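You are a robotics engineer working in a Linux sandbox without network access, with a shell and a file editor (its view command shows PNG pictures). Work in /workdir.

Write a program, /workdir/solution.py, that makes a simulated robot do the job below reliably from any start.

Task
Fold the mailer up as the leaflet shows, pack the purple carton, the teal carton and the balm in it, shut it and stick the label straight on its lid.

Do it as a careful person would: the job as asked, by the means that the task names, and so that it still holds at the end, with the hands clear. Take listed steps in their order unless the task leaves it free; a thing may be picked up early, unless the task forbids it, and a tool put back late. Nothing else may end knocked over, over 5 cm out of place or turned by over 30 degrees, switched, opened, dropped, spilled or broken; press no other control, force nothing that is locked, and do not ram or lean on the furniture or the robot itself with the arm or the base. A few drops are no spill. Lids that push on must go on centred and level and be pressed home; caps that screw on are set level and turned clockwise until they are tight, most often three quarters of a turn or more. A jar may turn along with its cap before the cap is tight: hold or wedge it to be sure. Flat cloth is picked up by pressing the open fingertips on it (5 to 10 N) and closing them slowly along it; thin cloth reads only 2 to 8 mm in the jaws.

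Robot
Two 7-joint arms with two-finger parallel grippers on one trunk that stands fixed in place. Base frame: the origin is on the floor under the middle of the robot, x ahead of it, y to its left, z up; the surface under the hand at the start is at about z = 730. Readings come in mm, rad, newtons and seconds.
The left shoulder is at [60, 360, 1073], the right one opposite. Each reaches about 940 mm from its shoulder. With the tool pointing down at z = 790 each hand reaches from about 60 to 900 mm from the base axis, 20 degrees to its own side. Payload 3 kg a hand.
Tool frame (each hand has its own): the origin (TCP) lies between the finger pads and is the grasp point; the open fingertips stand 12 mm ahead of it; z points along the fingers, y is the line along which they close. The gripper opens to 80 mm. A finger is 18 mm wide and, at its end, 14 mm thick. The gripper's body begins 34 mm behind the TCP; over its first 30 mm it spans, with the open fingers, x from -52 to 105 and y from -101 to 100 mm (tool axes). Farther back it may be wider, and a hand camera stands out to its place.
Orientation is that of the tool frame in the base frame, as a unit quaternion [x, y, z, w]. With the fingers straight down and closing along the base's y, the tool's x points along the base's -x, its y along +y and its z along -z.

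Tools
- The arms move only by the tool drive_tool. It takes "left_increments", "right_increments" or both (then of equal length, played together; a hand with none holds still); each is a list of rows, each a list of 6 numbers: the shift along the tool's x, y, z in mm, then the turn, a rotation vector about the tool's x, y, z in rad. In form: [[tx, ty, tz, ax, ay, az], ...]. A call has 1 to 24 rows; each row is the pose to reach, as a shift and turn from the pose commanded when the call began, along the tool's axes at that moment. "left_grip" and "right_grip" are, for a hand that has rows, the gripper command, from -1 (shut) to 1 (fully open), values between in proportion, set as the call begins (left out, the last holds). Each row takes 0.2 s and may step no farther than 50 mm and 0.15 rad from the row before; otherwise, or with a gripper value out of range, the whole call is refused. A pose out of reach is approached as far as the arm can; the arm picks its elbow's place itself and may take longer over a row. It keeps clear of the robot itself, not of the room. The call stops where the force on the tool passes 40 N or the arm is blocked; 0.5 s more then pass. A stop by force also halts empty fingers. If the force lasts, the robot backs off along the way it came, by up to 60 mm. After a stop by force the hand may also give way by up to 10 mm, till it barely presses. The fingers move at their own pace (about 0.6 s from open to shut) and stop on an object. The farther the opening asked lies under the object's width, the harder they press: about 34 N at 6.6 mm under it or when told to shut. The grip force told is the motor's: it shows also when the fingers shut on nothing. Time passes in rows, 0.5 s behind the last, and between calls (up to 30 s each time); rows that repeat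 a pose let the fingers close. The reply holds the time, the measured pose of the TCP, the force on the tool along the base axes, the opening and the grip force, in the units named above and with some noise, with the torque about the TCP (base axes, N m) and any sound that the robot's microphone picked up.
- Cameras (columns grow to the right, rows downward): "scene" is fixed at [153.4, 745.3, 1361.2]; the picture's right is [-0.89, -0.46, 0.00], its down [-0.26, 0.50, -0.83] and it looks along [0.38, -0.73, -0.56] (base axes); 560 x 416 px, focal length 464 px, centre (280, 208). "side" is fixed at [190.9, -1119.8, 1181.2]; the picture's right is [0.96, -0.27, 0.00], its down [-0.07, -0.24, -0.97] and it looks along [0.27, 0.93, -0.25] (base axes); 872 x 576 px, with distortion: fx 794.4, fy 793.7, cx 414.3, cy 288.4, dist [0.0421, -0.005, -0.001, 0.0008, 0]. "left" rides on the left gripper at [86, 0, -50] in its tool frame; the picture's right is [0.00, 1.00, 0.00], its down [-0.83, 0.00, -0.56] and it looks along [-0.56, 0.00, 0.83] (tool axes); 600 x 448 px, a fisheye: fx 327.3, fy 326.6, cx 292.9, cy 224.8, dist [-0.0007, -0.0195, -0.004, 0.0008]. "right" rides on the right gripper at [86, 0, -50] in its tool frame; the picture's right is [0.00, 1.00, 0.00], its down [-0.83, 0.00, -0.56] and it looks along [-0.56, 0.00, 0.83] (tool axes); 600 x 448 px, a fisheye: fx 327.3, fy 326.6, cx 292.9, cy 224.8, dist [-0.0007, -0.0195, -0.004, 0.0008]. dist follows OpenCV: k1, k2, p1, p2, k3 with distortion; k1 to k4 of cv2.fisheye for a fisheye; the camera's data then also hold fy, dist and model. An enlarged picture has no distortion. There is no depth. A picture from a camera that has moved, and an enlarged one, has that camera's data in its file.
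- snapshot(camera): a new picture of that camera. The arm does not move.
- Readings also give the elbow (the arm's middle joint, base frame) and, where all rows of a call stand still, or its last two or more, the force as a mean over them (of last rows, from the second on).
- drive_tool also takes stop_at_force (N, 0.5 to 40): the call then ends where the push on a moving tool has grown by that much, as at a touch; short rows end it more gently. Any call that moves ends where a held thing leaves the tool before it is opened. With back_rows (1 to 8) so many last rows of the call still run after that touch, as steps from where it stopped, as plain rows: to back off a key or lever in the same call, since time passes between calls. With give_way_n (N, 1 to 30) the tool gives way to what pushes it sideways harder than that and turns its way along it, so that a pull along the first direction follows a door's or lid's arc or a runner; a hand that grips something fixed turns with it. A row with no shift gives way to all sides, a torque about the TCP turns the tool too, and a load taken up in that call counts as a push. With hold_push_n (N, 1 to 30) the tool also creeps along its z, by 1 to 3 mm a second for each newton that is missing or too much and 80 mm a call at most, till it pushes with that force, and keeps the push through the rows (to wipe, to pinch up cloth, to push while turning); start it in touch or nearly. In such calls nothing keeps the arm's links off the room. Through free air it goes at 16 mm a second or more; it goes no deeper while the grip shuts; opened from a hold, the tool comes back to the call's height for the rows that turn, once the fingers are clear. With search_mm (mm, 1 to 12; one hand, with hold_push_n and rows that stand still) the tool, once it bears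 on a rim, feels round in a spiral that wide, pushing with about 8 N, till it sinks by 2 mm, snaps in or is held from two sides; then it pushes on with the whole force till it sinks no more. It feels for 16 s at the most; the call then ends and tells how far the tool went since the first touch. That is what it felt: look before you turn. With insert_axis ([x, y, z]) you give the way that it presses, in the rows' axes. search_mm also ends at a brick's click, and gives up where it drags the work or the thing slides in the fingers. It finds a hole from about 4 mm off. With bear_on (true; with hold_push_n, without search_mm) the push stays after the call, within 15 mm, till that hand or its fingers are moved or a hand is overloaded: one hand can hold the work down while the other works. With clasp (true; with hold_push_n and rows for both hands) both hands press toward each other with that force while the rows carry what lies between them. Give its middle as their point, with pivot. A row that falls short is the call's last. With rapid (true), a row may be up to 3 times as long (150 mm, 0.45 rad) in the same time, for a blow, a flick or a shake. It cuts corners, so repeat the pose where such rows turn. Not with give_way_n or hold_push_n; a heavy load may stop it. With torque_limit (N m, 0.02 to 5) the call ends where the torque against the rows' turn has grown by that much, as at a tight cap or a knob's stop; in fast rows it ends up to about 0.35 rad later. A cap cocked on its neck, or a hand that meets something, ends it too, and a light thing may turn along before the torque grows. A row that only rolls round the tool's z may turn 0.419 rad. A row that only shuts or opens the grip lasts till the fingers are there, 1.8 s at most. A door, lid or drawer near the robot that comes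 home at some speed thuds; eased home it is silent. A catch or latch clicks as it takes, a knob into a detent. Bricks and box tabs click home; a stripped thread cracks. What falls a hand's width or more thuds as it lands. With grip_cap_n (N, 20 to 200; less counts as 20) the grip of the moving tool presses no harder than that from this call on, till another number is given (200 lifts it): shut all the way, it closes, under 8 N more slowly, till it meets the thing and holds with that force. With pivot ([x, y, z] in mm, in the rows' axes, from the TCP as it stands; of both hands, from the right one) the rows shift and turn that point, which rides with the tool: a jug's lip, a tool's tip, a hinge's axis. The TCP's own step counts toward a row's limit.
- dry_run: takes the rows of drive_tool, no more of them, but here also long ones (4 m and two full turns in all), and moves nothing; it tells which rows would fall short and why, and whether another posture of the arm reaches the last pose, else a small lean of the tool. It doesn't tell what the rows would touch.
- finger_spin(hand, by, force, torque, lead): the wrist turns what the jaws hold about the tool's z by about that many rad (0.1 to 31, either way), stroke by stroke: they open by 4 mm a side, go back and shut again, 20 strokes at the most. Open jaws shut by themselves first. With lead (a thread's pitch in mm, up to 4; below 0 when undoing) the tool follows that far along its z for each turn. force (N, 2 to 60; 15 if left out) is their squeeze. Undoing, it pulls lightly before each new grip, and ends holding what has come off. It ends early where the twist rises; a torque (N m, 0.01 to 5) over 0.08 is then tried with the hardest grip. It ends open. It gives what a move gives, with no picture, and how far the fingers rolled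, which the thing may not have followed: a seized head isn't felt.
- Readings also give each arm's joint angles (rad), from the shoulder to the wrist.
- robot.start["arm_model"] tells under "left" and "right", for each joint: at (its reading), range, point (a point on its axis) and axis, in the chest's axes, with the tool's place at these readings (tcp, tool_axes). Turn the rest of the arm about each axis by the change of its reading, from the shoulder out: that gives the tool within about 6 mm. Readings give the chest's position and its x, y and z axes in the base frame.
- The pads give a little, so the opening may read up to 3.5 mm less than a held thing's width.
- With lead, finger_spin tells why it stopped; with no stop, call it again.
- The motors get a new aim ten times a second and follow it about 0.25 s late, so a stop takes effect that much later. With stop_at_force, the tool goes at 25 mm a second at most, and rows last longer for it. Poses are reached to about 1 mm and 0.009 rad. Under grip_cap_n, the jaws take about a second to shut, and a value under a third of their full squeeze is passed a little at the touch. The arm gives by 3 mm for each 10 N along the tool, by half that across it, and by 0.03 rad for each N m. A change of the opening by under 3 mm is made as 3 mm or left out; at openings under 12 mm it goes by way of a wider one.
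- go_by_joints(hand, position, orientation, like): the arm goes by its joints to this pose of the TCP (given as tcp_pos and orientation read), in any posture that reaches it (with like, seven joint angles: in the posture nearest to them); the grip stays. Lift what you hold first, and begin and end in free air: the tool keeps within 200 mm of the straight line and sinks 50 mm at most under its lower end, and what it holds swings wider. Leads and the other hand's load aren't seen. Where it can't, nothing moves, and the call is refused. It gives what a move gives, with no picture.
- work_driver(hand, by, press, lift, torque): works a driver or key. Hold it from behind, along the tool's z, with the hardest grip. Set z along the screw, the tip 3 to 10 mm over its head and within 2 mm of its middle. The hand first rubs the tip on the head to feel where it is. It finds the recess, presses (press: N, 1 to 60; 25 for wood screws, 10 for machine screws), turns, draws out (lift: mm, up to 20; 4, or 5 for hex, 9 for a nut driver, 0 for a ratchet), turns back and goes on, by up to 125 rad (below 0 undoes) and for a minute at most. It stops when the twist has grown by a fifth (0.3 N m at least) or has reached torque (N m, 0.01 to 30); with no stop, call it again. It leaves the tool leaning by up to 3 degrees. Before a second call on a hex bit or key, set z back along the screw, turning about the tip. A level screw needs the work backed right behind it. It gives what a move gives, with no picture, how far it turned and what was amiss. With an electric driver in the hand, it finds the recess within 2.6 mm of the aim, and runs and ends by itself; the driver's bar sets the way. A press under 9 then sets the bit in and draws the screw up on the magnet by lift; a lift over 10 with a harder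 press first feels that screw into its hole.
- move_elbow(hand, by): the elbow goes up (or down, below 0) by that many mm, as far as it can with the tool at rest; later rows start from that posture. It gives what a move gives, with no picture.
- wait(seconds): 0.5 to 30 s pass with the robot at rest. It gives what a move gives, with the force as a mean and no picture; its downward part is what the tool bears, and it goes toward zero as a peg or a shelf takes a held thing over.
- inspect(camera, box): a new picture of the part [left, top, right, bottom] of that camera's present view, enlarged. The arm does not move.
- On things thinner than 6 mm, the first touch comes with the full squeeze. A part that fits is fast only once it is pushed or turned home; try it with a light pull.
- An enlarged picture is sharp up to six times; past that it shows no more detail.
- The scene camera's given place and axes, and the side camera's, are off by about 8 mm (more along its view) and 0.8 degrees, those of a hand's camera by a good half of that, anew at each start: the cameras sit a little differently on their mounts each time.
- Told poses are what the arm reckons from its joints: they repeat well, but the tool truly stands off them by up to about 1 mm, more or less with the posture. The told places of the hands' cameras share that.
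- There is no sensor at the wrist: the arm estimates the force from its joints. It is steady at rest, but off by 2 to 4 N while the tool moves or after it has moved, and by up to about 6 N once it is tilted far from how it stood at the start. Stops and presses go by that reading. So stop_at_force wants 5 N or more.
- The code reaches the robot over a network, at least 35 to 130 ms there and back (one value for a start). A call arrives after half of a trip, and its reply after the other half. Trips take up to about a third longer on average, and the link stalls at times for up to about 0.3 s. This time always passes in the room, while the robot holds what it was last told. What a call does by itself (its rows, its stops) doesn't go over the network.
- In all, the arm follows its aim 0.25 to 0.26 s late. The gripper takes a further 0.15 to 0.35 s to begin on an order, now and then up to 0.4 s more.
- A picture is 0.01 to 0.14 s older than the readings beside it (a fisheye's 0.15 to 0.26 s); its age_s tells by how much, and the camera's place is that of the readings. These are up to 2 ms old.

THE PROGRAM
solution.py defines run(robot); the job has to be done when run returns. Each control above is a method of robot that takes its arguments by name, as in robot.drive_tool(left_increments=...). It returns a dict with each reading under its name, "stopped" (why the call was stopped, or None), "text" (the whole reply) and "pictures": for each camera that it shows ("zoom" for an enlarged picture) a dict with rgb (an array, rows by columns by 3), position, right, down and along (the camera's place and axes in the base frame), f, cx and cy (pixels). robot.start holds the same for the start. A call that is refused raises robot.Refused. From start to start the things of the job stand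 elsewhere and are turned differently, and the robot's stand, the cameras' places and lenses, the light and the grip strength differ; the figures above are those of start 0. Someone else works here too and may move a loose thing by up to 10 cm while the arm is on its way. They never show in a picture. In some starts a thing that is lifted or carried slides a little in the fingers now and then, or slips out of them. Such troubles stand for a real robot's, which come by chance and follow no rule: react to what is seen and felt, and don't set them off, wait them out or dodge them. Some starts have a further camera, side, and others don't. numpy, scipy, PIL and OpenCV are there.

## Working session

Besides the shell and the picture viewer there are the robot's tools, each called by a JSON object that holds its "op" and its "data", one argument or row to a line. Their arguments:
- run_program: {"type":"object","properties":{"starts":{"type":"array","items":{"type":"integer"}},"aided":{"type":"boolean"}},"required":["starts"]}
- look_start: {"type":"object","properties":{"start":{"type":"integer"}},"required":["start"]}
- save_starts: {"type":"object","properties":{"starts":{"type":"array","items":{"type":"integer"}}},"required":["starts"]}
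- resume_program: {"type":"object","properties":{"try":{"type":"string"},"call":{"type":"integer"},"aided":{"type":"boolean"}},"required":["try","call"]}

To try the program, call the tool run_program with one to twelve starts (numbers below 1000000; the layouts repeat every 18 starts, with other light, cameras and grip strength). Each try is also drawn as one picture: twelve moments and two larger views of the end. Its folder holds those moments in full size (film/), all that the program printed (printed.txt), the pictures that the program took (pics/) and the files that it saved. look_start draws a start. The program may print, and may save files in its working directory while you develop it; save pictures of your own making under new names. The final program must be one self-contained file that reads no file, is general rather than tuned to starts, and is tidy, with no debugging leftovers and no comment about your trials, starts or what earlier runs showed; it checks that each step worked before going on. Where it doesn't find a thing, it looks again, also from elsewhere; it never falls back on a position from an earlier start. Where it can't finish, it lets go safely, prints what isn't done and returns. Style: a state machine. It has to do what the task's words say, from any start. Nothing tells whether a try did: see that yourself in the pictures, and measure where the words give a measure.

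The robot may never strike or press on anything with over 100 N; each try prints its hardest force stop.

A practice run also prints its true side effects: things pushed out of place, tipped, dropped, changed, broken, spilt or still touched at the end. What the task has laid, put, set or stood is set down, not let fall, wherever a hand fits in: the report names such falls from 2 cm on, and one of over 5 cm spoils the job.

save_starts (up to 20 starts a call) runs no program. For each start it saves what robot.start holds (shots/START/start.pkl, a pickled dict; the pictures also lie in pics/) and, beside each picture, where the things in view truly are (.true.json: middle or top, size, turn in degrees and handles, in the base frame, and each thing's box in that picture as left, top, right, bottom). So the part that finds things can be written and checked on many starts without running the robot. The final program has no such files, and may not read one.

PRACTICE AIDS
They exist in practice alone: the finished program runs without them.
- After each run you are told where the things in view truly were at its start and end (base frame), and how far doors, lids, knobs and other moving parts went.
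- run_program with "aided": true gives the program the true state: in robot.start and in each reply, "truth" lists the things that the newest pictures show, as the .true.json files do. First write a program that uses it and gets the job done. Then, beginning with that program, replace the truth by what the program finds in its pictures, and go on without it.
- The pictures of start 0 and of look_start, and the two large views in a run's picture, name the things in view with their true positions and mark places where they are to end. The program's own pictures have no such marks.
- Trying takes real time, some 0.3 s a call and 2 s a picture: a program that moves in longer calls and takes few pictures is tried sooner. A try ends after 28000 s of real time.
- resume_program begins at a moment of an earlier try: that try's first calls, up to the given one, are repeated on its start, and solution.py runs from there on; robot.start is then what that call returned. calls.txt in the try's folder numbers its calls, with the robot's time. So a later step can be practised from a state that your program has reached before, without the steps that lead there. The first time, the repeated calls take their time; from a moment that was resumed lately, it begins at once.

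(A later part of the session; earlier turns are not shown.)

View /workdir/v/a.png

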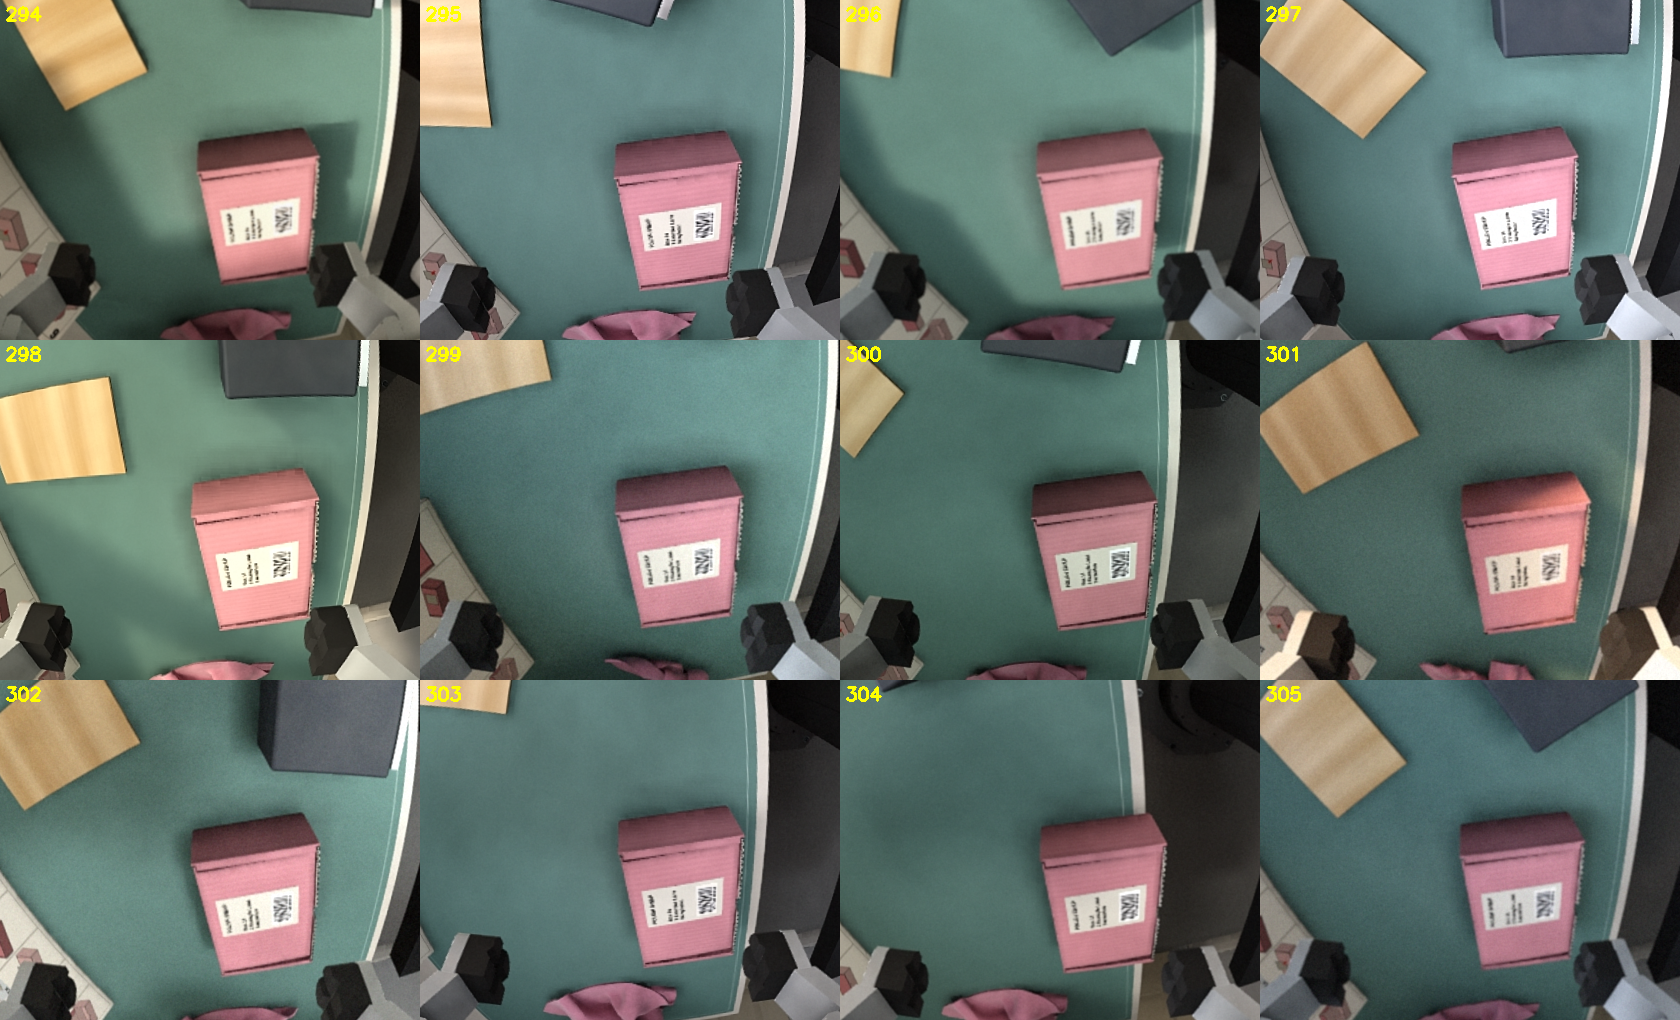

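{"op": "run_program", "data": {
  "starts": [306,307,308,309,310,311,317,319,325,327,328,329]
}}

```text
start 306: the program ran to its end; ended at 803 s after 496 calls; force stops 0; side effects: none; picture: runs/145_start306/film.png
truly, at the start (base frame, mm): mailer middle [529.0, 148.0, 731.0], turned -106.0 degrees; purple carton middle [774.0, -134.0, 749.0], turned -12.0 degrees; mailer inside top [533.0, 146.0, 733.0], turned -106.0 degrees; teal carton middle [760.0, -189.0, 749.0], turned -15.0 degrees; balm middle [746.0, -243.0, 747.0], turned -18.0 degrees; label middle [410.0, -187.0, 805.0], turned -76.0 degrees; swatch stick middle [624.0, -368.0, 748.0], turned 89.0 degrees; mailer back wall middle [618.0, 121.0, 731.0], turned to -0.0 degrees (shut 90.0, open 0.0); swatch stick middle [658.0, -368.0, 748.0], turned 90.0 degrees; mailer left outer wall middle [565.0, 272.0, 731.0], turned to 0.0 degrees (shut 90.0, open 0.0); mailer front wall middle [440.0, 174.0, 731.0], turned to 0.0 degrees (shut 90.0, open 0.0); mailer left back ear middle [651.0, 239.0, 731.0], turned to 0.0 degrees (shut 90.0, open 0.0); swatch stick middle [692.0, -368.0, 748.0], turned 91.0 degrees; mailer left wall top middle [575.0, 306.0, 731.0], turned to 0.0 degrees (shut 90.0, open 0.0); mailer left front ear middle [475.0, 291.0, 731.0], turned to -0.0 degrees (shut 90.0, open 0.0); mailer right outer wall middle [492.0, 23.0, 731.0], turned to 0.0 degrees (shut 90.0, open 0.0)
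truly, at the end (base frame, mm): mailer middle [453.0, 130.0, 731.0], turned -90.0 degrees; purple carton middle [454.0, 80.0, 746.0], turned 1.0 degrees; mailer inside top [457.0, 130.0, 733.0], turned -90.0 degrees; teal carton middle [454.0, 130.0, 746.0], turned 1.0 degrees; balm middle [454.0, 178.0, 744.0], turned 1.0 degrees; label middle [454.0, 112.0, 794.0], turned -90.0 degrees; mailer left wall top middle [452.0, 225.0, 795.0], turned to 86.1 degrees (shut 90.0, open 0.0); mailer right wall top middle [453.0, 35.0, 795.0], turned to 88.1 degrees (shut 90.0, open 0.0); label feeder middle [447.0, -178.0, 767.0], turned -76.0 degrees; mailer left lid wing middle [453.0, 217.0, 769.0], turned to 89.2 degrees (shut 90.0, open 0.0); mailer left outer wall middle [452.0, 228.0, 763.0], turned to 89.6 degrees (shut 90.0, open 0.0); mailer left back ear middle [486.0, 225.0, 761.0], turned to 89.6 degrees (shut 90.0, open 0.0); mailer right outer wall middle [453.0, 31.0, 763.0], turned to 89.6 degrees (shut 90.0, open 0.0); mailer right back ear middle [487.0, 35.0, 761.0], turned to 89.6 degrees (shut 90.0, open 0.0); mailer right lid wing middle [454.0, 45.0, 769.0], turned to 94.6 degrees (shut 90.0, open 0.0); mailer left inner wall middle [452.0, 221.0, 764.0], turned to 93.3 degrees (shut 90.0, open 0.0)
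truly, parts that move: mailer back wall turns from 90 (shut) to 0 (open) degrees: -0 at the start, -0 to 139.4 on the way, 90.7 at the end; mailer left outer wall turns from 90 (shut) to 0 (open) degrees: 0 at the start, -0.1 to 90.4 on the way, 89.6 at the end; mailer front wall turns from 90 (shut) to 0 (open) degrees: 0 at the start, 0 to 145.6 on the way, 89.4 at the end; mailer left back ear turns from 90 (shut) to 0 (open) degrees: 0 at the start, -9.5 to 140 on the way, 89.6 at the end; mailer left wall top turns from 90 (shut) to 0 (open) degrees: 0 at the start, -0.2 to 98.5 on the way, 86.1 at the end; mailer left front ear turns from 90 (shut) to 0 (open) degrees: -0 at the start, -10.4 to 138.3 on the way, 89.5 at the end; mailer right outer wall turns from 90 (shut) to 0 (open) degrees: 0 at the start, -1.4 to 90.4 on the way, 89.6 at the end; mailer right inner wall turns from 90 (shut) to 0 (open) degrees: 0 at the start, 0 to 110.9 on the way, 91.3 at the end

start 307: the program ran to its end; ended at 840 s after 523 calls; force stops 0; side effects: none; picture: runs/145_start307/film.png
truly, at the start (base frame, mm): mailer middle [431.0, 87.0, 731.0], turned -102.0 degrees; purple carton middle [579.0, -269.0, 749.0], turned 84.0 degrees; mailer inside top [435.0, 86.0, 733.0], turned -102.0 degrees; teal carton middle [636.0, -277.0, 749.0], turned 82.0 degrees; balm middle [691.0, -285.0, 747.0], turned 79.0 degrees; label middle [369.0, -285.0, 805.0], turned -120.0 degrees; label feeder middle [402.0, -305.0, 767.0], turned -120.0 degrees; swatch stick middle [524.0, -468.0, 748.0], turned 89.0 degrees; swatch stick middle [558.0, -468.0, 748.0], turned 90.0 degrees; goods board middle [636.0, -277.0, 733.0], turned 82.0 degrees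; swatch stick middle [591.0, -468.0, 748.0], turned 91.0 degrees; swatch stick middle [629.0, -468.0, 748.0], turned 89.0 degrees; stick rest middle [610.0, -470.0, 737.0], turned -90.0 degrees; swatch stick middle [663.0, -468.0, 748.0], turned 90.0 degrees; mailer left lid wing middle [635.0, 158.0, 731.0], turned to 0.0 degrees (shut 90.0, open 0.0); mailer lid middle [612.0, 50.0, 731.0], turned to 0.0 degrees (shut 90.0, open 0.0)
truly, at the end (base frame, mm): mailer middle [452.0, 122.0, 731.0], turned -91.0 degrees; purple carton middle [452.0, 76.0, 746.0], turned -1.0 degrees; mailer inside top [456.0, 122.0, 733.0], turned -91.0 degrees; teal carton middle [452.0, 124.0, 746.0], turned 0.0 degrees; balm middle [451.0, 173.0, 744.0], turned -1.0 degrees; label middle [450.0, 106.0, 794.0], turned -91.0 degrees; mailer left wall top middle [453.0, 218.0, 795.0], turned to 82.4 degrees (shut 90.0, open 0.0); mailer right wall top middle [451.0, 27.0, 795.0], turned to 81.1 degrees (shut 90.0, open 0.0); pink towel middle [508.0, 385.0, 753.0], its own corners [[564.0, 473.0, 733.0], [452.0, 399.0, 732.0], [385.0, 332.0, 733.0], [675.0, 394.0, 733.0]], 31% lying open; mailer left lid wing middle [453.0, 209.0, 769.0], turned to 90.0 degrees (shut 90.0, open 0.0); mailer left outer wall middle [453.0, 221.0, 763.0], turned to 89.6 degrees (shut 90.0, open 0.0); mailer left back ear middle [486.0, 217.0, 761.0], turned to 89.6 degrees (shut 90.0, open 0.0); mailer right back ear middle [484.0, 27.0, 761.0], turned to 89.6 degrees (shut 90.0, open 0.0); mailer right outer wall middle [451.0, 24.0, 763.0], turned to 89.6 degrees (shut 90.0, open 0.0); mailer right lid wing middle [452.0, 37.0, 769.0], turned to 94.5 degrees (shut 90.0, open 0.0); mailer left inner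 wall middle [453.0, 214.0, 764.0], turned to 96.9 degrees (shut 90.0, open 0.0)
truly, parts that move: mailer left lid wing turns from 90 (shut) to 0 (open) degrees: 0 at the start, 0 to 171.3 on the way, 90 at the end; mailer lid turns from 90 (shut) to 0 (open) degrees: 0 at the start, -140 to 91.5 on the way, 91.5 at the end; mailer right inner wall turns from 90 (shut) to 0 (open) degrees: -0 at the start, -0 to 111.4 on the way, 98.1 at the end; mailer right wall top turns from 90 (shut) to 0 (open) degrees: -0 at the start, -0.2 to 98.3 on the way, 81.1 at the end; mailer right outer wall turns from 90 (shut) to 0 (open) degrees: 0 at the start, -0.7 to 90.4 on the way, 89.6 at the end; mailer left front ear turns from 90 (shut) to 0 (open) degrees: -0 at the start, -12.4 to 138.2 on the way, 89.5 at the end; mailer left wall top turns from 90 (shut) to 0 (open) degrees: 0.2 at the start, -0.2 to 98.4 on the way, 82.4 at the end; mailer left inner wall turns from 90 (shut) to 0 (open) degrees: 0.2 at the start, 0.1 to 103.6 on the way, 96.9 at the end

start 308: the program ran to its end; ended at 809 s after 495 calls; force stops 0; side effects: none; picture: runs/145_start308/film.png
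truly, at the start (base frame, mm): mailer middle [456.0, 146.0, 731.0], turned -96.0 degrees; purple carton middle [748.0, -180.0, 749.0], turned -102.0 degrees; mailer inside top [460.0, 145.0, 733.0], turned -96.0 degrees; teal carton middle [693.0, -165.0, 749.0], turned -105.0 degrees; balm middle [639.0, -151.0, 747.0], turned -108.0 degrees; label middle [453.0, -208.0, 805.0], turned -58.0 degrees; mailer back wall middle [548.0, 136.0, 731.0], turned to -0.0 degrees (shut 90.0, open 0.0); mailer left back ear middle [559.0, 258.0, 731.0], turned to 0.0 degrees (shut 90.0, open 0.0); mailer left lid wing middle [651.0, 237.0, 731.0], turned to 0.0 degrees (shut 90.0, open 0.0); mailer lid middle [639.0, 127.0, 731.0], turned to -0.0 degrees (shut 90.0, open 0.0); mailer left outer wall middle [469.0, 275.0, 731.0], turned to 0.0 degrees (shut 90.0, open 0.0); mailer left wall top middle [472.0, 310.0, 731.0], turned to 0.0 degrees (shut 90.0, open 0.0); mailer tuck flap middle [726.0, 119.0, 731.0], turned to -0.0 degrees (shut 90.0, open 0.0); mailer right lid wing middle [629.0, 17.0, 731.0], turned to 0.0 degrees (shut 90.0, open 0.0); mailer left inner wall middle [476.0, 344.0, 731.0], turned to 0.0 degrees (shut 90.0, open 0.0); mailer right back ear middle [535.0, 15.0, 731.0], turned to 0.0 degrees (shut 90.0, open 0.0)
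truly, at the end (base frame, mm): mailer middle [460.0, 129.0, 731.0], turned -90.0 degrees; purple carton middle [464.0, 79.0, 746.0], turned -180.0 degrees; mailer inside top [464.0, 129.0, 733.0], turned -90.0 degrees; teal carton middle [464.0, 129.0, 746.0], turned -179.0 degrees; balm middle [463.0, 178.0, 744.0], turned -180.0 degrees; label middle [462.0, 111.0, 794.0], turned -90.0 degrees; mailer left wall top middle [460.0, 224.0, 795.0], turned to 81.5 degrees (shut 90.0, open 0.0); mailer right wall top middle [460.0, 34.0, 795.0], turned to 80.9 degrees (shut 90.0, open 0.0); label feeder middle [486.0, -188.0, 767.0], turned -58.0 degrees; mailer left lid wing middle [461.0, 216.0, 769.0], turned to 89.8 degrees (shut 90.0, open 0.0); mailer left outer wall middle [460.0, 227.0, 763.0], turned to 89.6 degrees (shut 90.0, open 0.0); mailer left back ear middle [494.0, 224.0, 761.0], turned to 89.6 degrees (shut 90.0, open 0.0); mailer left inner wall middle [460.0, 220.0, 764.0], turned to 97.8 degrees (shut 90.0, open 0.0); mailer right outer wall middle [460.0, 30.0, 763.0], turned to 89.6 degrees (shut 90.0, open 0.0); mailer right back ear middle [493.0, 34.0, 761.0], turned to 89.6 degrees (shut 90.0, open 0.0); mailer right lid wing middle [461.0, 44.0, 769.0], turned to 95.5 degrees (shut 90.0, open 0.0)
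truly, parts that move: mailer back wall turns from 90 (shut) to 0 (open) degrees: -0 at the start, -0 to 139.2 on the way, 90.7 at the end; mailer left back ear turns from 90 (shut) to 0 (open) degrees: 0 at the start, -9.1 to 139.9 on the way, 89.6 at the end; mailer left lid wing turns from 90 (shut) to 0 (open) degrees: 0 at the start, 0 to 171.9 on the way, 89.8 at the end; mailer lid turns from 90 (shut) to 0 (open) degrees: -0 at the start, -140 to 91.5 on the way, 91.5 at the end; mailer left outer wall turns from 90 (shut) to 0 (open) degrees: 0 at the start, -1.1 to 90.4 on the way, 89.6 at the end; mailer left wall top turns from 90 (shut) to 0 (open) degrees: 0 at the start, -0.2 to 98.8 on the way, 81.5 at the end; mailer tuck flap turns from 90 (shut) to 0 (open) degrees: -0 at the start, -0 to 126.4 on the way, 88.1 at the end; mailer right lid wing turns from 90 (shut) to 0 (open) degrees: 0 at the start, 0 to 172 on the way, 95.5 at the end

start 309: the program ran to its end; ended at 940 s after 570 calls; force stops 1, the hardest at 40 N; side effects: none; picture: runs/145_start309/film.png
truly, at the start (base frame, mm): mailer middle [537.0, 90.0, 732.0], turned -95.0 degrees; purple carton middle [654.0, -221.0, 749.0], turned 93.0 degrees; mailer inside top [541.0, 89.0, 733.0], turned -95.0 degrees; teal carton middle [711.0, -220.0, 749.0], turned 91.0 degrees; balm middle [767.0, -219.0, 747.0], turned 88.0 degrees; label middle [420.0, -307.0, 805.0], turned -84.0 degrees; label feeder middle [457.0, -303.0, 767.0], turned -84.0 degrees; mailer left back ear middle [640.0, 203.0, 732.0], turned to -0.0 degrees (shut 90.0, open 0.0); mailer back wall middle [630.0, 81.0, 732.0], turned to -0.0 degrees (shut 90.0, open 0.0); mailer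 left outer wall middle [550.0, 219.0, 732.0], turned to 0.3 degrees (shut 90.0, open 0.0); mailer left lid wing middle [732.0, 182.0, 731.0], turned to 0.0 degrees (shut 90.0, open 0.0); mailer left wall top middle [553.0, 254.0, 732.0], turned to 0.8 degrees (shut 90.0, open 0.0); mailer lid middle [721.0, 72.0, 731.0], turned to 0.0 degrees (shut 90.0, open 0.0); mailer left inner wall middle [556.0, 288.0, 733.0], turned to 0.7 degrees (shut 90.0, open 0.0); mailer left front ear middle [458.0, 220.0, 732.0], turned to 0.0 degrees (shut 90.0, open 0.0); pink towel middle [616.0, 383.0, 753.0], its own corners [[664.0, 473.0, 733.0], [552.0, 399.0, 733.0], [580.0, 251.0, 748.0], [775.0, 394.0, 733.0]], 30% lying open
truly, at the end (base frame, mm): mailer middle [458.0, 118.0, 731.0], turned -91.0 degrees; purple carton middle [460.0, 70.0, 746.0], turned -1.0 degrees; mailer inside top [462.0, 118.0, 733.0], turned -91.0 degrees; teal carton middle [459.0, 118.0, 746.0], turned 0.0 degrees; balm middle [459.0, 167.0, 744.0], turned 0.0 degrees; label middle [459.0, 101.0, 794.0], turned -90.0 degrees; mailer left wall top middle [460.0, 213.0, 795.0], turned to 81.5 degrees (shut 90.0, open 0.0); mailer right wall top middle [457.0, 23.0, 795.0], turned to 80.9 degrees (shut 90.0, open 0.0); mailer left lid wing middle [460.0, 205.0, 769.0], turned to 89.7 degrees (shut 90.0, open 0.0); mailer left outer wall middle [460.0, 216.0, 763.0], turned to 89.6 degrees (shut 90.0, open 0.0); mailer left back ear middle [493.0, 212.0, 761.0], turned to 89.6 degrees (shut 90.0, open 0.0); mailer right back ear middle [491.0, 22.0, 761.0], turned to 89.6 degrees (shut 90.0, open 0.0); mailer right outer wall middle [457.0, 19.0, 763.0], turned to 89.6 degrees (shut 90.0, open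 0.0); mailer right lid wing middle [458.0, 33.0, 769.0], turned to 95.5 degrees (shut 90.0, open 0.0); mailer left inner wall middle [460.0, 209.0, 765.0], turned to 97.8 degrees (shut 90.0, open 0.0); mailer right inner wall middle [457.0, 26.0, 765.0], turned to 98.3 degrees (shut 90.0, open 0.0)
truly, parts that move: mailer left back ear turns from 90 (shut) to 0 (open) degrees: -0 at the start, -5.9 to 139.9 on the way, 89.6 at the end; mailer back wall turns from 90 (shut) to 0 (open) degrees: -0 at the start, -0 to 137.6 on the way, 90.7 at the end; mailer left outer wall turns from 90 (shut) to 0 (open) degrees: 0.3 at the start, -0 to 90.4 on the way, 89.6 at the end; mailer left lid wing turns from 90 (shut) to 0 (open) degrees: 0 at the start, 0 to 171.3 on the way, 89.7 at the end; mailer left wall top turns from 90 (shut) to 0 (open) degrees: 0.8 at the start, -0.2 to 98.7 on the way, 81.5 at the end; mailer lid turns from 90 (shut) to 0 (open) degrees: 0 at the start, -140 to 91.5 on the way, 91.5 at the end; mailer left inner wall turns from 90 (shut) to 0 (open) degrees: 0.7 at the start, -0.1 to 103.6 on the way, 97.8 at the end; mailer left front ear turns from 90 (shut) to 0 (open) degrees: 0 at the start, -10 to 137.9 on the way, 89.5 at the end

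start 310: the program ran to its end; ended at 1069 s after 704 calls; force stops 2, the hardest at 40 N; side effects: none; picture: runs/145_start310/film.png
truly, at the start (base frame, mm): mailer middle [452.0, 220.0, 732.0], turned 18.0 degrees; purple carton middle [682.0, -126.0, 749.0], turned -138.0 degrees; mailer inside top [450.0, 223.0, 733.0], turned 18.0 degrees; teal carton middle [646.0, -82.0, 749.0], turned -140.0 degrees; balm middle [610.0, -39.0, 747.0], turned -143.0 degrees; label middle [395.0, -142.0, 805.0], turned -112.0 degrees; label feeder middle [430.0, -157.0, 767.0], turned -112.0 degrees; goods board middle [646.0, -82.0, 733.0], turned -140.0 degrees; mailer right back ear middle [540.0, 344.0, 733.0], turned to -0.0 degrees (shut 90.0, open 0.0); swatch stick middle [524.0, -318.0, 748.0], turned 89.0 degrees; swatch stick middle [558.0, -318.0, 748.0], turned 90.0 degrees; mailer right outer wall middle [575.0, 259.0, 732.0], turned to -0.3 degrees (shut 90.0, open 0.0); mailer right lid wing middle [500.0, 430.0, 736.0], turned to 0.9 degrees (shut 90.0, open 0.0); mailer back wall middle [423.0, 308.0, 732.0], turned to 0.7 degrees (shut 90.0, open 0.0); swatch stick middle [592.0, -318.0, 748.0], turned 91.0 degrees; mailer right wall top middle [609.0, 270.0, 732.0], turned to -0.0 degrees (shut 90.0, open 0.0)
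truly, at the end (base frame, mm): mailer middle [454.0, 142.0, 731.0], turned -91.0 degrees; purple carton middle [458.0, 93.0, 746.0], turned 179.0 degrees; mailer inside top [458.0, 142.0, 733.0], turned -91.0 degrees; teal carton middle [459.0, 144.0, 746.0], turned 180.0 degrees; balm middle [458.0, 189.0, 744.0], turned 179.0 degrees; label middle [458.0, 125.0, 794.0], turned -91.0 degrees; mailer left wall top middle [455.0, 237.0, 795.0], turned to 82.0 degrees (shut 90.0, open 0.0); mailer right wall top middle [453.0, 47.0, 795.0], turned to 80.6 degrees (shut 90.0, open 0.0); label feeder middle [430.0, -157.0, 767.0], turned -112.0 degrees; mailer left lid wing middle [456.0, 229.0, 769.0], turned to 89.8 degrees (shut 90.0, open 0.0); mailer left outer wall middle [455.0, 241.0, 763.0], turned to 89.6 degrees (shut 90.0, open 0.0); mailer left back ear middle [489.0, 237.0, 761.0], turned to 89.6 degrees (shut 90.0, open 0.0); mailer right outer wall middle [453.0, 44.0, 763.0], turned to 89.6 degrees (shut 90.0, open 0.0); mailer right back ear middle [486.0, 47.0, 761.0], turned to 89.6 degrees (shut 90.0, open 0.0); mailer left inner wall middle [455.0, 234.0, 764.0], turned to 97.3 degrees (shut 90.0, open 0.0); mailer right lid wing middle [454.0, 58.0, 769.0], turned to 95.7 degrees (shut 90.0, open 0.0)
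truly, parts that move: mailer right back ear turns from 90 (shut) to 0 (open) degrees: -0 at the start, -10.4 to 139.3 on the way, 89.6 at the end; mailer right outer wall turns from 90 (shut) to 0 (open) degrees: -0.3 at the start, -0.4 to 90.4 on the way, 89.6 at the end; mailer right lid wing turns from 90 (shut) to 0 (open) degrees: 0.9 at the start, 0.1 to 172 on the way, 95.7 at the end; mailer back wall turns from 90 (shut) to 0 (open) degrees: 0.7 at the start, -0 to 139.8 on the way, 90.7 at the end; mailer right wall top turns from 90 (shut) to 0 (open) degrees: -0 at the start, -0.2 to 98.1 on the way, 80.6 at the end; mailer left back ear turns from 90 (shut) to 0 (open) degrees: 0 at the start, -10.4 to 139.7 on the way, 89.6 at the end; mailer lid turns from 90 (shut) to 0 (open) degrees: 1.2 at the start, -140 to 91.5 on the way, 91.5 at the end; mailer left outer wall turns from 90 (shut) to 0 (open) degrees: 0.2 at the start, -2.4 to 90.4 on the way, 89.6 at the end

start 311: the program ran to its end; ended at 870 s after 530 calls; force stops 0; side effects: none; picture: runs/145_start311/film.png
truly, at the start (base frame, mm): mailer middle [439.0, 159.0, 731.0], turned -68.0 degrees; purple carton middle [555.0, -172.0, 749.0], turned 75.0 degrees; mailer inside top [442.0, 160.0, 733.0], turned -68.0 degrees; teal carton middle [610.0, -189.0, 749.0], turned 73.0 degrees; balm middle [663.0, -206.0, 747.0], turned 70.0 degrees; label middle [307.0, -256.0, 805.0], turned -74.0 degrees; mailer back wall middle [525.0, 194.0, 731.0], turned to -0.0 degrees (shut 90.0, open 0.0); swatch stick middle [592.0, -418.0, 748.0], turned 91.0 degrees; swatch stick middle [558.0, -418.0, 748.0], turned 90.0 degrees; mailer lid middle [610.0, 228.0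, 731.0], turned to 0.0 degrees (shut 90.0, open 0.0); swatch stick middle [629.0, -418.0, 748.0], turned 89.0 degrees; mailer right back ear middle [569.0, 80.0, 732.0], turned to 0.0 degrees (shut 90.0, open 0.0); swatch stick middle [524.0, -418.0, 748.0], turned 89.0 degrees; swatch stick middle [663.0, -418.0, 748.0], turned 90.0 degrees; mailer left back ear middle [478.0, 306.0, 731.0], turned to 0.0 degrees (shut 90.0, open 0.0); mailer right outer wall middle [487.0, 38.0, 732.0], turned to 0.0 degrees (shut 90.0, open 0.0)
truly, at the end (base frame, mm): mailer middle [454.0, 120.0, 731.0], turned -90.0 degrees; purple carton middle [457.0, 72.0, 746.0], turned 0.0 degrees; mailer inside top [458.0, 120.0, 733.0], turned -90.0 degrees; teal carton middle [456.0, 121.0, 746.0], turned 1.0 degrees; balm middle [454.0, 170.0, 744.0], turned 0.0 degrees; label middle [457.0, 102.0, 794.0], turned -90.0 degrees; mailer left wall top middle [454.0, 215.0, 795.0], turned to 81.9 degrees (shut 90.0, open 0.0); mailer right wall top middle [454.0, 25.0, 795.0], turned to 85.1 degrees (shut 90.0, open 0.0); mailer left lid wing middle [455.0, 208.0, 769.0], turned to 89.4 degrees (shut 90.0, open 0.0); mailer left outer wall middle [454.0, 219.0, 763.0], turned to 89.6 degrees (shut 90.0, open 0.0); mailer left back ear middle [488.0, 215.0, 761.0], turned to 89.6 degrees (shut 90.0, open 0.0); mailer right outer wall middle [454.0, 22.0, 763.0], turned to 89.6 degrees (shut 90.0, open 0.0); mailer right back ear middle [488.0, 25.0, 761.0], turned to 89.6 degrees (shut 90.0, open 0.0); mailer left inner wall middle [454.0, 212.0, 764.0], turned to 97.4 degrees (shut 90.0, open 0.0); mailer right lid wing middle [455.0, 35.0, 769.0], turned to 95.0 degrees (shut 90.0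, open 0.0); mailer right inner wall middle [454.0, 29.0, 764.0], turned to 94.3 degrees (shut 90.0, open 0.0)
truly, parts that move: mailer back wall turns from 90 (shut) to 0 (open) degrees: -0 at the start, -0 to 139.3 on the way, 90.7 at the end; mailer lid turns from 90 (shut) to 0 (open) degrees: 0 at the start, -140 to 91.5 on the way, 91.5 at the end; mailer right back ear turns from 90 (shut) to 0 (open) degrees: 0 at the start, -9.4 to 140 on the way, 89.6 at the end; mailer left back ear turns from 90 (shut) to 0 (open) degrees: 0 at the start, -9.4 to 139.9 on the way, 89.6 at the end; mailer right outer wall turns from 90 (shut) to 0 (open) degrees: 0 at the start, -0.8 to 90.4 on the way, 89.6 at the end; mailer left outer wall turns from 90 (shut) to 0 (open) degrees: 0 at the start, -0.1 to 90.4 on the way, 89.6 at the end; mailer left wall top turns from 90 (shut) to 0 (open) degrees: 0 at the start, -0.2 to 98.7 on the way, 81.9 at the end; mailer left inner wall turns from 90 (shut) to 0 (open) degrees: 0 at the start, 0 to 106.4 on the way, 97.4 at the end

start 317: the program ran to its end; ended at 966 s after 621 calls; force stops 0; side effects: none; picture: runs/145_start317/film.png
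truly, at the start (base frame, mm): mailer middle [455.0, 212.0, 732.0], turned -98.0 degrees; purple carton middle [692.0, -166.0, 749.0], turned -89.0 degrees; mailer inside top [459.0, 212.0, 733.0], turned -98.0 degrees; teal carton middle [635.0, -164.0, 749.0], turned -91.0 degrees; balm middle [579.0, -163.0, 747.0], turned -94.0 degrees; label middle [354.0, -224.0, 805.0], turned -71.0 degrees; label feeder middle [389.0, -211.0, 767.0], turned -71.0 degrees; swatch stick middle [524.0, -368.0, 748.0], turned 89.0 degrees; swatch stick middle [558.0, -368.0, 748.0], turned 90.0 degrees; mailer lid middle [638.0, 188.0, 732.0], turned to 0.0 degrees (shut 90.0, open 0.0); swatch stick middle [592.0, -368.0, 748.0], turned 91.0 degrees; mailer back wall middle [547.0, 200.0, 732.0], turned to -0.2 degrees (shut 90.0, open 0.0); mailer left lid wing middle [653.0, 297.0, 732.0], turned to -0.0 degrees (shut 90.0, open 0.0); leaflet middle [860.0, 208.0, 863.0], turned -90.0 degrees; mailer tuck flap middle [725.0, 176.0, 732.0], turned to 0.0 degrees (shut 90.0, open 0.0); mailer left back ear middle [562.0, 321.0, 732.0], turned to -0.0 degrees (shut 90.0, open 0.0)
truly, at the end (base frame, mm): mailer middle [453.0, 118.0, 731.0], turned -91.0 degrees; purple carton middle [455.0, 70.0, 746.0], turned 180.0 degrees; mailer inside top [457.0, 118.0, 733.0], turned -91.0 degrees; teal carton middle [455.0, 119.0, 746.0], turned 180.0 degrees; balm middle [455.0, 167.0, 744.0], turned 180.0 degrees; label middle [454.0, 101.0, 794.0], turned -91.0 degrees; mailer left wall top middle [454.0, 214.0, 795.0], turned to 82.7 degrees (shut 90.0, open 0.0); mailer right wall top middle [452.0, 23.0, 795.0], turned to 85.7 degrees (shut 90.0, open 0.0); mailer left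 lid wing middle [455.0, 206.0, 769.0], turned to 89.1 degrees (shut 90.0, open 0.0); mailer left outer wall middle [454.0, 217.0, 763.0], turned to 89.6 degrees (shut 90.0, open 0.0); mailer left back ear middle [488.0, 213.0, 761.0], turned to 89.6 degrees (shut 90.0, open 0.0); mailer right back ear middle [486.0, 23.0, 761.0], turned to 89.6 degrees (shut 90.0, open 0.0); mailer right outer wall middle [452.0, 20.0, 763.0], turned to 89.6 degrees (shut 90.0, open 0.0); mailer right lid wing middle [453.0, 33.0, 769.0], turned to 95.0 degrees (shut 90.0, open 0.0); mailer left inner wall middle [454.0, 210.0, 764.0], turned to 96.6 degrees (shut 90.0, open 0.0); mailer right inner wall middle [452.0, 27.0, 764.0], turned to 93.6 degrees (shut 90.0, open 0.0)
truly, parts that move: mailer lid turns from 90 (shut) to 0 (open) degrees: 0 at the start, -140 to 91.5 on the way, 91.5 at the end; mailer back wall turns from 90 (shut) to 0 (open) degrees: -0.2 at the start, -0.4 to 138.4 on the way, 90.7 at the end; mailer left lid wing turns from 90 (shut) to 0 (open) degrees: -0 at the start, -0 to 170 on the way, 89.1 at the end; mailer tuck flap turns from 90 (shut) to 0 (open) degrees: 0 at the start, 0 to 126.4 on the way, 88.1 at the end; mailer left back ear turns from 90 (shut) to 0 (open) degrees: -0 at the start, -7.4 to 139.8 on the way, 89.6 at the end; mailer front wall turns from 90 (shut) to 0 (open) degrees: 0 at the start, 0 to 146.9 on the way, 89.4 at the end; mailer left front ear turns from 90 (shut) to 0 (open) degrees: -0 at the start, -12.4 to 139 on the way, 89.5 at the end; mailer left outer wall turns from 90 (shut) to 0 (open) degrees: 1.4 at the start, -0 to 90.4 on the way, 89.6 at the end

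start 319: the program ran to its end; ended at 942 s after 570 calls; force stops 0; side effects: none; picture: runs/145_start319/film.png
truly, at the start (base frame, mm): mailer middle [452.0, 232.0, 732.0], turned -106.0 degrees; purple carton middle [698.0, -30.0, 749.0], turned -73.0 degrees; mailer inside top [455.0, 231.0, 733.0], turned -106.0 degrees; teal carton middle [643.0, -45.0, 749.0], turned -75.0 degrees; balm middle [589.0, -60.0, 747.0], turned -78.0 degrees; label middle [372.0, -163.0, 805.0], turned -82.0 degrees; mailer left outer wall middle [488.0, 357.0, 732.0], turned to 1.0 degrees (shut 90.0, open 0.0); mailer front wall middle [362.0, 258.0, 732.0], turned to -0.0 degrees (shut 90.0, open 0.0); mailer left wall top middle [497.0, 390.0, 733.0], turned to 1.3 degrees (shut 90.0, open 0.0); mailer left front ear middle [397.0, 375.0, 732.0], turned to -0.0 degrees (shut 90.0, open 0.0); mailer back wall middle [541.0, 206.0, 732.0], turned to -0.1 degrees (shut 90.0, open 0.0); mailer left back ear middle [574.0, 324.0, 732.0], turned to -0.0 degrees (shut 90.0, open 0.0); mailer left inner wall middle [507.0, 423.0, 735.0], turned to 1.3 degrees (shut 90.0, open 0.0); swatch stick middle [642.0, -318.0, 748.0], turned 91.0 degrees; swatch stick middle [608.0, -318.0, 748.0], turned 90.0 degrees; swatch stick middle [679.0, -318.0, 748.0], turned 89.0 degrees
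truly, at the end (base frame, mm): mailer middle [454.0, 145.0, 731.0], turned -89.0 degrees; purple carton middle [458.0, 96.0, 746.0], turned -179.0 degrees; mailer inside top [458.0, 146.0, 733.0], turned -89.0 degrees; teal carton middle [456.0, 147.0, 746.0], turned -179.0 degrees; balm middle [456.0, 195.0, 744.0], turned -179.0 degrees; label middle [456.0, 129.0, 794.0], turned -89.0 degrees; mailer left wall top middle [453.0, 241.0, 795.0], turned to 89.2 degrees (shut 90.0, open 0.0); mailer right wall top middle [455.0, 50.0, 795.0], turned to 84.4 degrees (shut 90.0, open 0.0); mailer left lid wing middle [454.0, 233.0, 769.0], turned to 89.4 degrees (shut 90.0, open 0.0); mailer left back ear middle [487.0, 241.0, 761.0], turned to 89.5 degrees (shut 90.0, open 0.0); mailer left outer wall middle [453.0, 244.0, 763.0], turned to 89.6 degrees (shut 90.0, open 0.0); mailer right outer wall middle [455.0, 47.0, 763.0], turned to 89.6 degrees (shut 90.0, open 0.0); mailer right back ear middle [488.0, 51.0, 761.0], turned to 89.6 degrees (shut 90.0, open 0.0); mailer right lid wing middle [455.0, 61.0, 769.0], turned to 95.3 degrees (shut 90.0, open 0.0); mailer left inner wall middle [453.0, 237.0, 764.0], turned to 90.1 degrees (shut 90.0, open 0.0); mailer right inner wall middle [455.0, 54.0, 764.0], turned to 95.0 degrees (shut 90.0, open 0.0)
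truly, parts that move: mailer left outer wall turns from 90 (shut) to 0 (open) degrees: 1 at the start, -0.9 to 90.4 on the way, 89.6 at the end; mailer front wall turns from 90 (shut) to 0 (open) degrees: -0 at the start, -0 to 146.1 on the way, 89.4 at the end; mailer left wall top turns from 90 (shut) to 0 (open) degrees: 1.3 at the start, -0.2 to 98.4 on the way, 89.2 at the end; mailer left front ear turns from 90 (shut) to 0 (open) degrees: -0 at the start, -11.1 to 136.7 on the way, 89.5 at the end; mailer back wall turns from 90 (shut) to 0 (open) degrees: -0.1 at the start, -0.1 to 139.2 on the way, 90.7 at the end; mailer left back ear turns from 90 (shut) to 0 (open) degrees: -0 at the start, -9.2 to 140.2 on the way, 89.5 at the end; mailer left inner wall turns from 90 (shut) to 0 (open) degrees: 1.3 at the start, 0.1 to 104.1 on the way, 90.1 at the end; mailer right inner wall turns from 90 (shut) to 0 (open) degrees: -0 at the start, -0 to 109.7 on the way, 95 at the end

start 325: the program ran to its end; ended at 862 s after 527 calls; force stops 1, the hardest at 42 N; side effects: none; picture: runs/145_start325/film.png
truly, at the start (base frame, mm): mailer middle [431.0, 87.0, 731.0], turned -102.0 degrees; purple carton middle [580.0, -269.0, 749.0], turned 84.0 degrees; mailer inside top [435.0, 87.0, 733.0], turned -102.0 degrees; teal carton middle [636.0, -277.0, 749.0], turned 82.0 degrees; balm middle [691.0, -285.0, 747.0], turned 79.0 degrees; label middle [369.0, -285.0, 805.0], turned -120.0 degrees; label feeder middle [402.0, -304.0, 767.0], turned -120.0 degrees; swatch stick middle [524.0, -468.0, 748.0], turned 89.0 degrees; swatch stick middle [558.0, -468.0, 748.0], turned 90.0 degrees; swatch stick middle [592.0, -468.0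, 748.0], turned 91.0 degrees; mailer right outer wall middle [405.0, -40.0, 732.0], turned to 0.0 degrees (shut 90.0, open 0.0); swatch stick middle [629.0, -468.0, 748.0], turned 89.0 degrees; mailer front wall middle [341.0, 106.0, 731.0], turned to 0.0 degrees (shut 90.0, open 0.0); mailer right front ear middle [317.0, -14.0, 732.0], turned to 0.0 degrees (shut 90.0, open 0.0); goods board middle [636.0, -277.0, 733.0], turned 82.0 degrees; mailer right wall top middle [398.0, -74.0, 732.0], turned to -0.0 degrees (shut 90.0, open 0.0)
truly, at the end (base frame, mm): mailer middle [448.0, 119.0, 731.0], turned -90.0 degrees; purple carton middle [451.0, 70.0, 746.0], turned 1.0 degrees; mailer inside top [452.0, 119.0, 733.0], turned -90.0 degrees; teal carton middle [450.0, 118.0, 746.0], turned 1.0 degrees; balm middle [449.0, 168.0, 744.0], turned 0.0 degrees; label middle [449.0, 101.0, 794.0], turned -90.0 degrees; mailer left wall top middle [448.0, 214.0, 795.0], turned to 80.9 degrees (shut 90.0, open 0.0); mailer right wall top middle [447.0, 24.0, 795.0], turned to 80.4 degrees (shut 90.0, open 0.0); pink towel middle [507.0, 385.0, 753.0], its own corners [[564.0, 473.0, 733.0], [452.0, 399.0, 732.0], [385.0, 333.0, 733.0], [675.0, 394.0, 733.0]], 31% lying open; mailer left lid wing middle [449.0, 206.0, 769.0], turned to 89.8 degrees (shut 90.0, open 0.0); mailer left outer wall middle [448.0, 217.0, 763.0], turned to 89.6 degrees (shut 90.0, open 0.0); mailer left back ear middle [482.0, 214.0, 761.0], turned to 89.6 degrees (shut 90.0, open 0.0); mailer right outer wall middle [447.0, 20.0, 763.0], turned to 89.6 degrees (shut 90.0, open 0.0); mailer left inner wall middle [448.0, 210.0, 765.0], turned to 98.3 degrees (shut 90.0, open 0.0); mailer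 right back ear middle [481.0, 23.0, 761.0], turned to 89.6 degrees (shut 90.0, open 0.0); mailer right lid wing middle [448.0, 34.0, 769.0], turned to 95.0 degrees (shut 90.0, open 0.0)
truly, parts that move: mailer right outer wall turns from 90 (shut) to 0 (open) degrees: 0 at the start, -1.4 to 90.4 on the way, 89.6 at the end; mailer front wall turns from 90 (shut) to 0 (open) degrees: 0 at the start, 0 to 146.6 on the way, 89.4 at the end; mailer right front ear turns from 90 (shut) to 0 (open) degrees: 0 at the start, -27.9 to 138.1 on the way, 89.5 at the end; mailer right wall top turns from 90 (shut) to 0 (open) degrees: -0 at the start, -0.1 to 98.1 on the way, 80.4 at the end; mailer right inner wall turns from 90 (shut) to 0 (open) degrees: -0 at the start, -0 to 110.6 on the way, 98.8 at the end; mailer left front ear turns from 90 (shut) to 0 (open) degrees: -0 at the start, -11.9 to 138.2 on the way, 89.5 at the end; mailer left wall top turns from 90 (shut) to 0 (open) degrees: 0.2 at the start, -0.2 to 98.7 on the way, 80.9 at the end; mailer left inner wall turns from 90 (shut) to 0 (open) degrees: 0.2 at the start, 0.1 to 107.1 on the way, 98.3 at the end

start 327: the program ran to its end; ended at 926 s after 576 calls; force stops 0; side effects: none; picture: runs/145_start327/film.png
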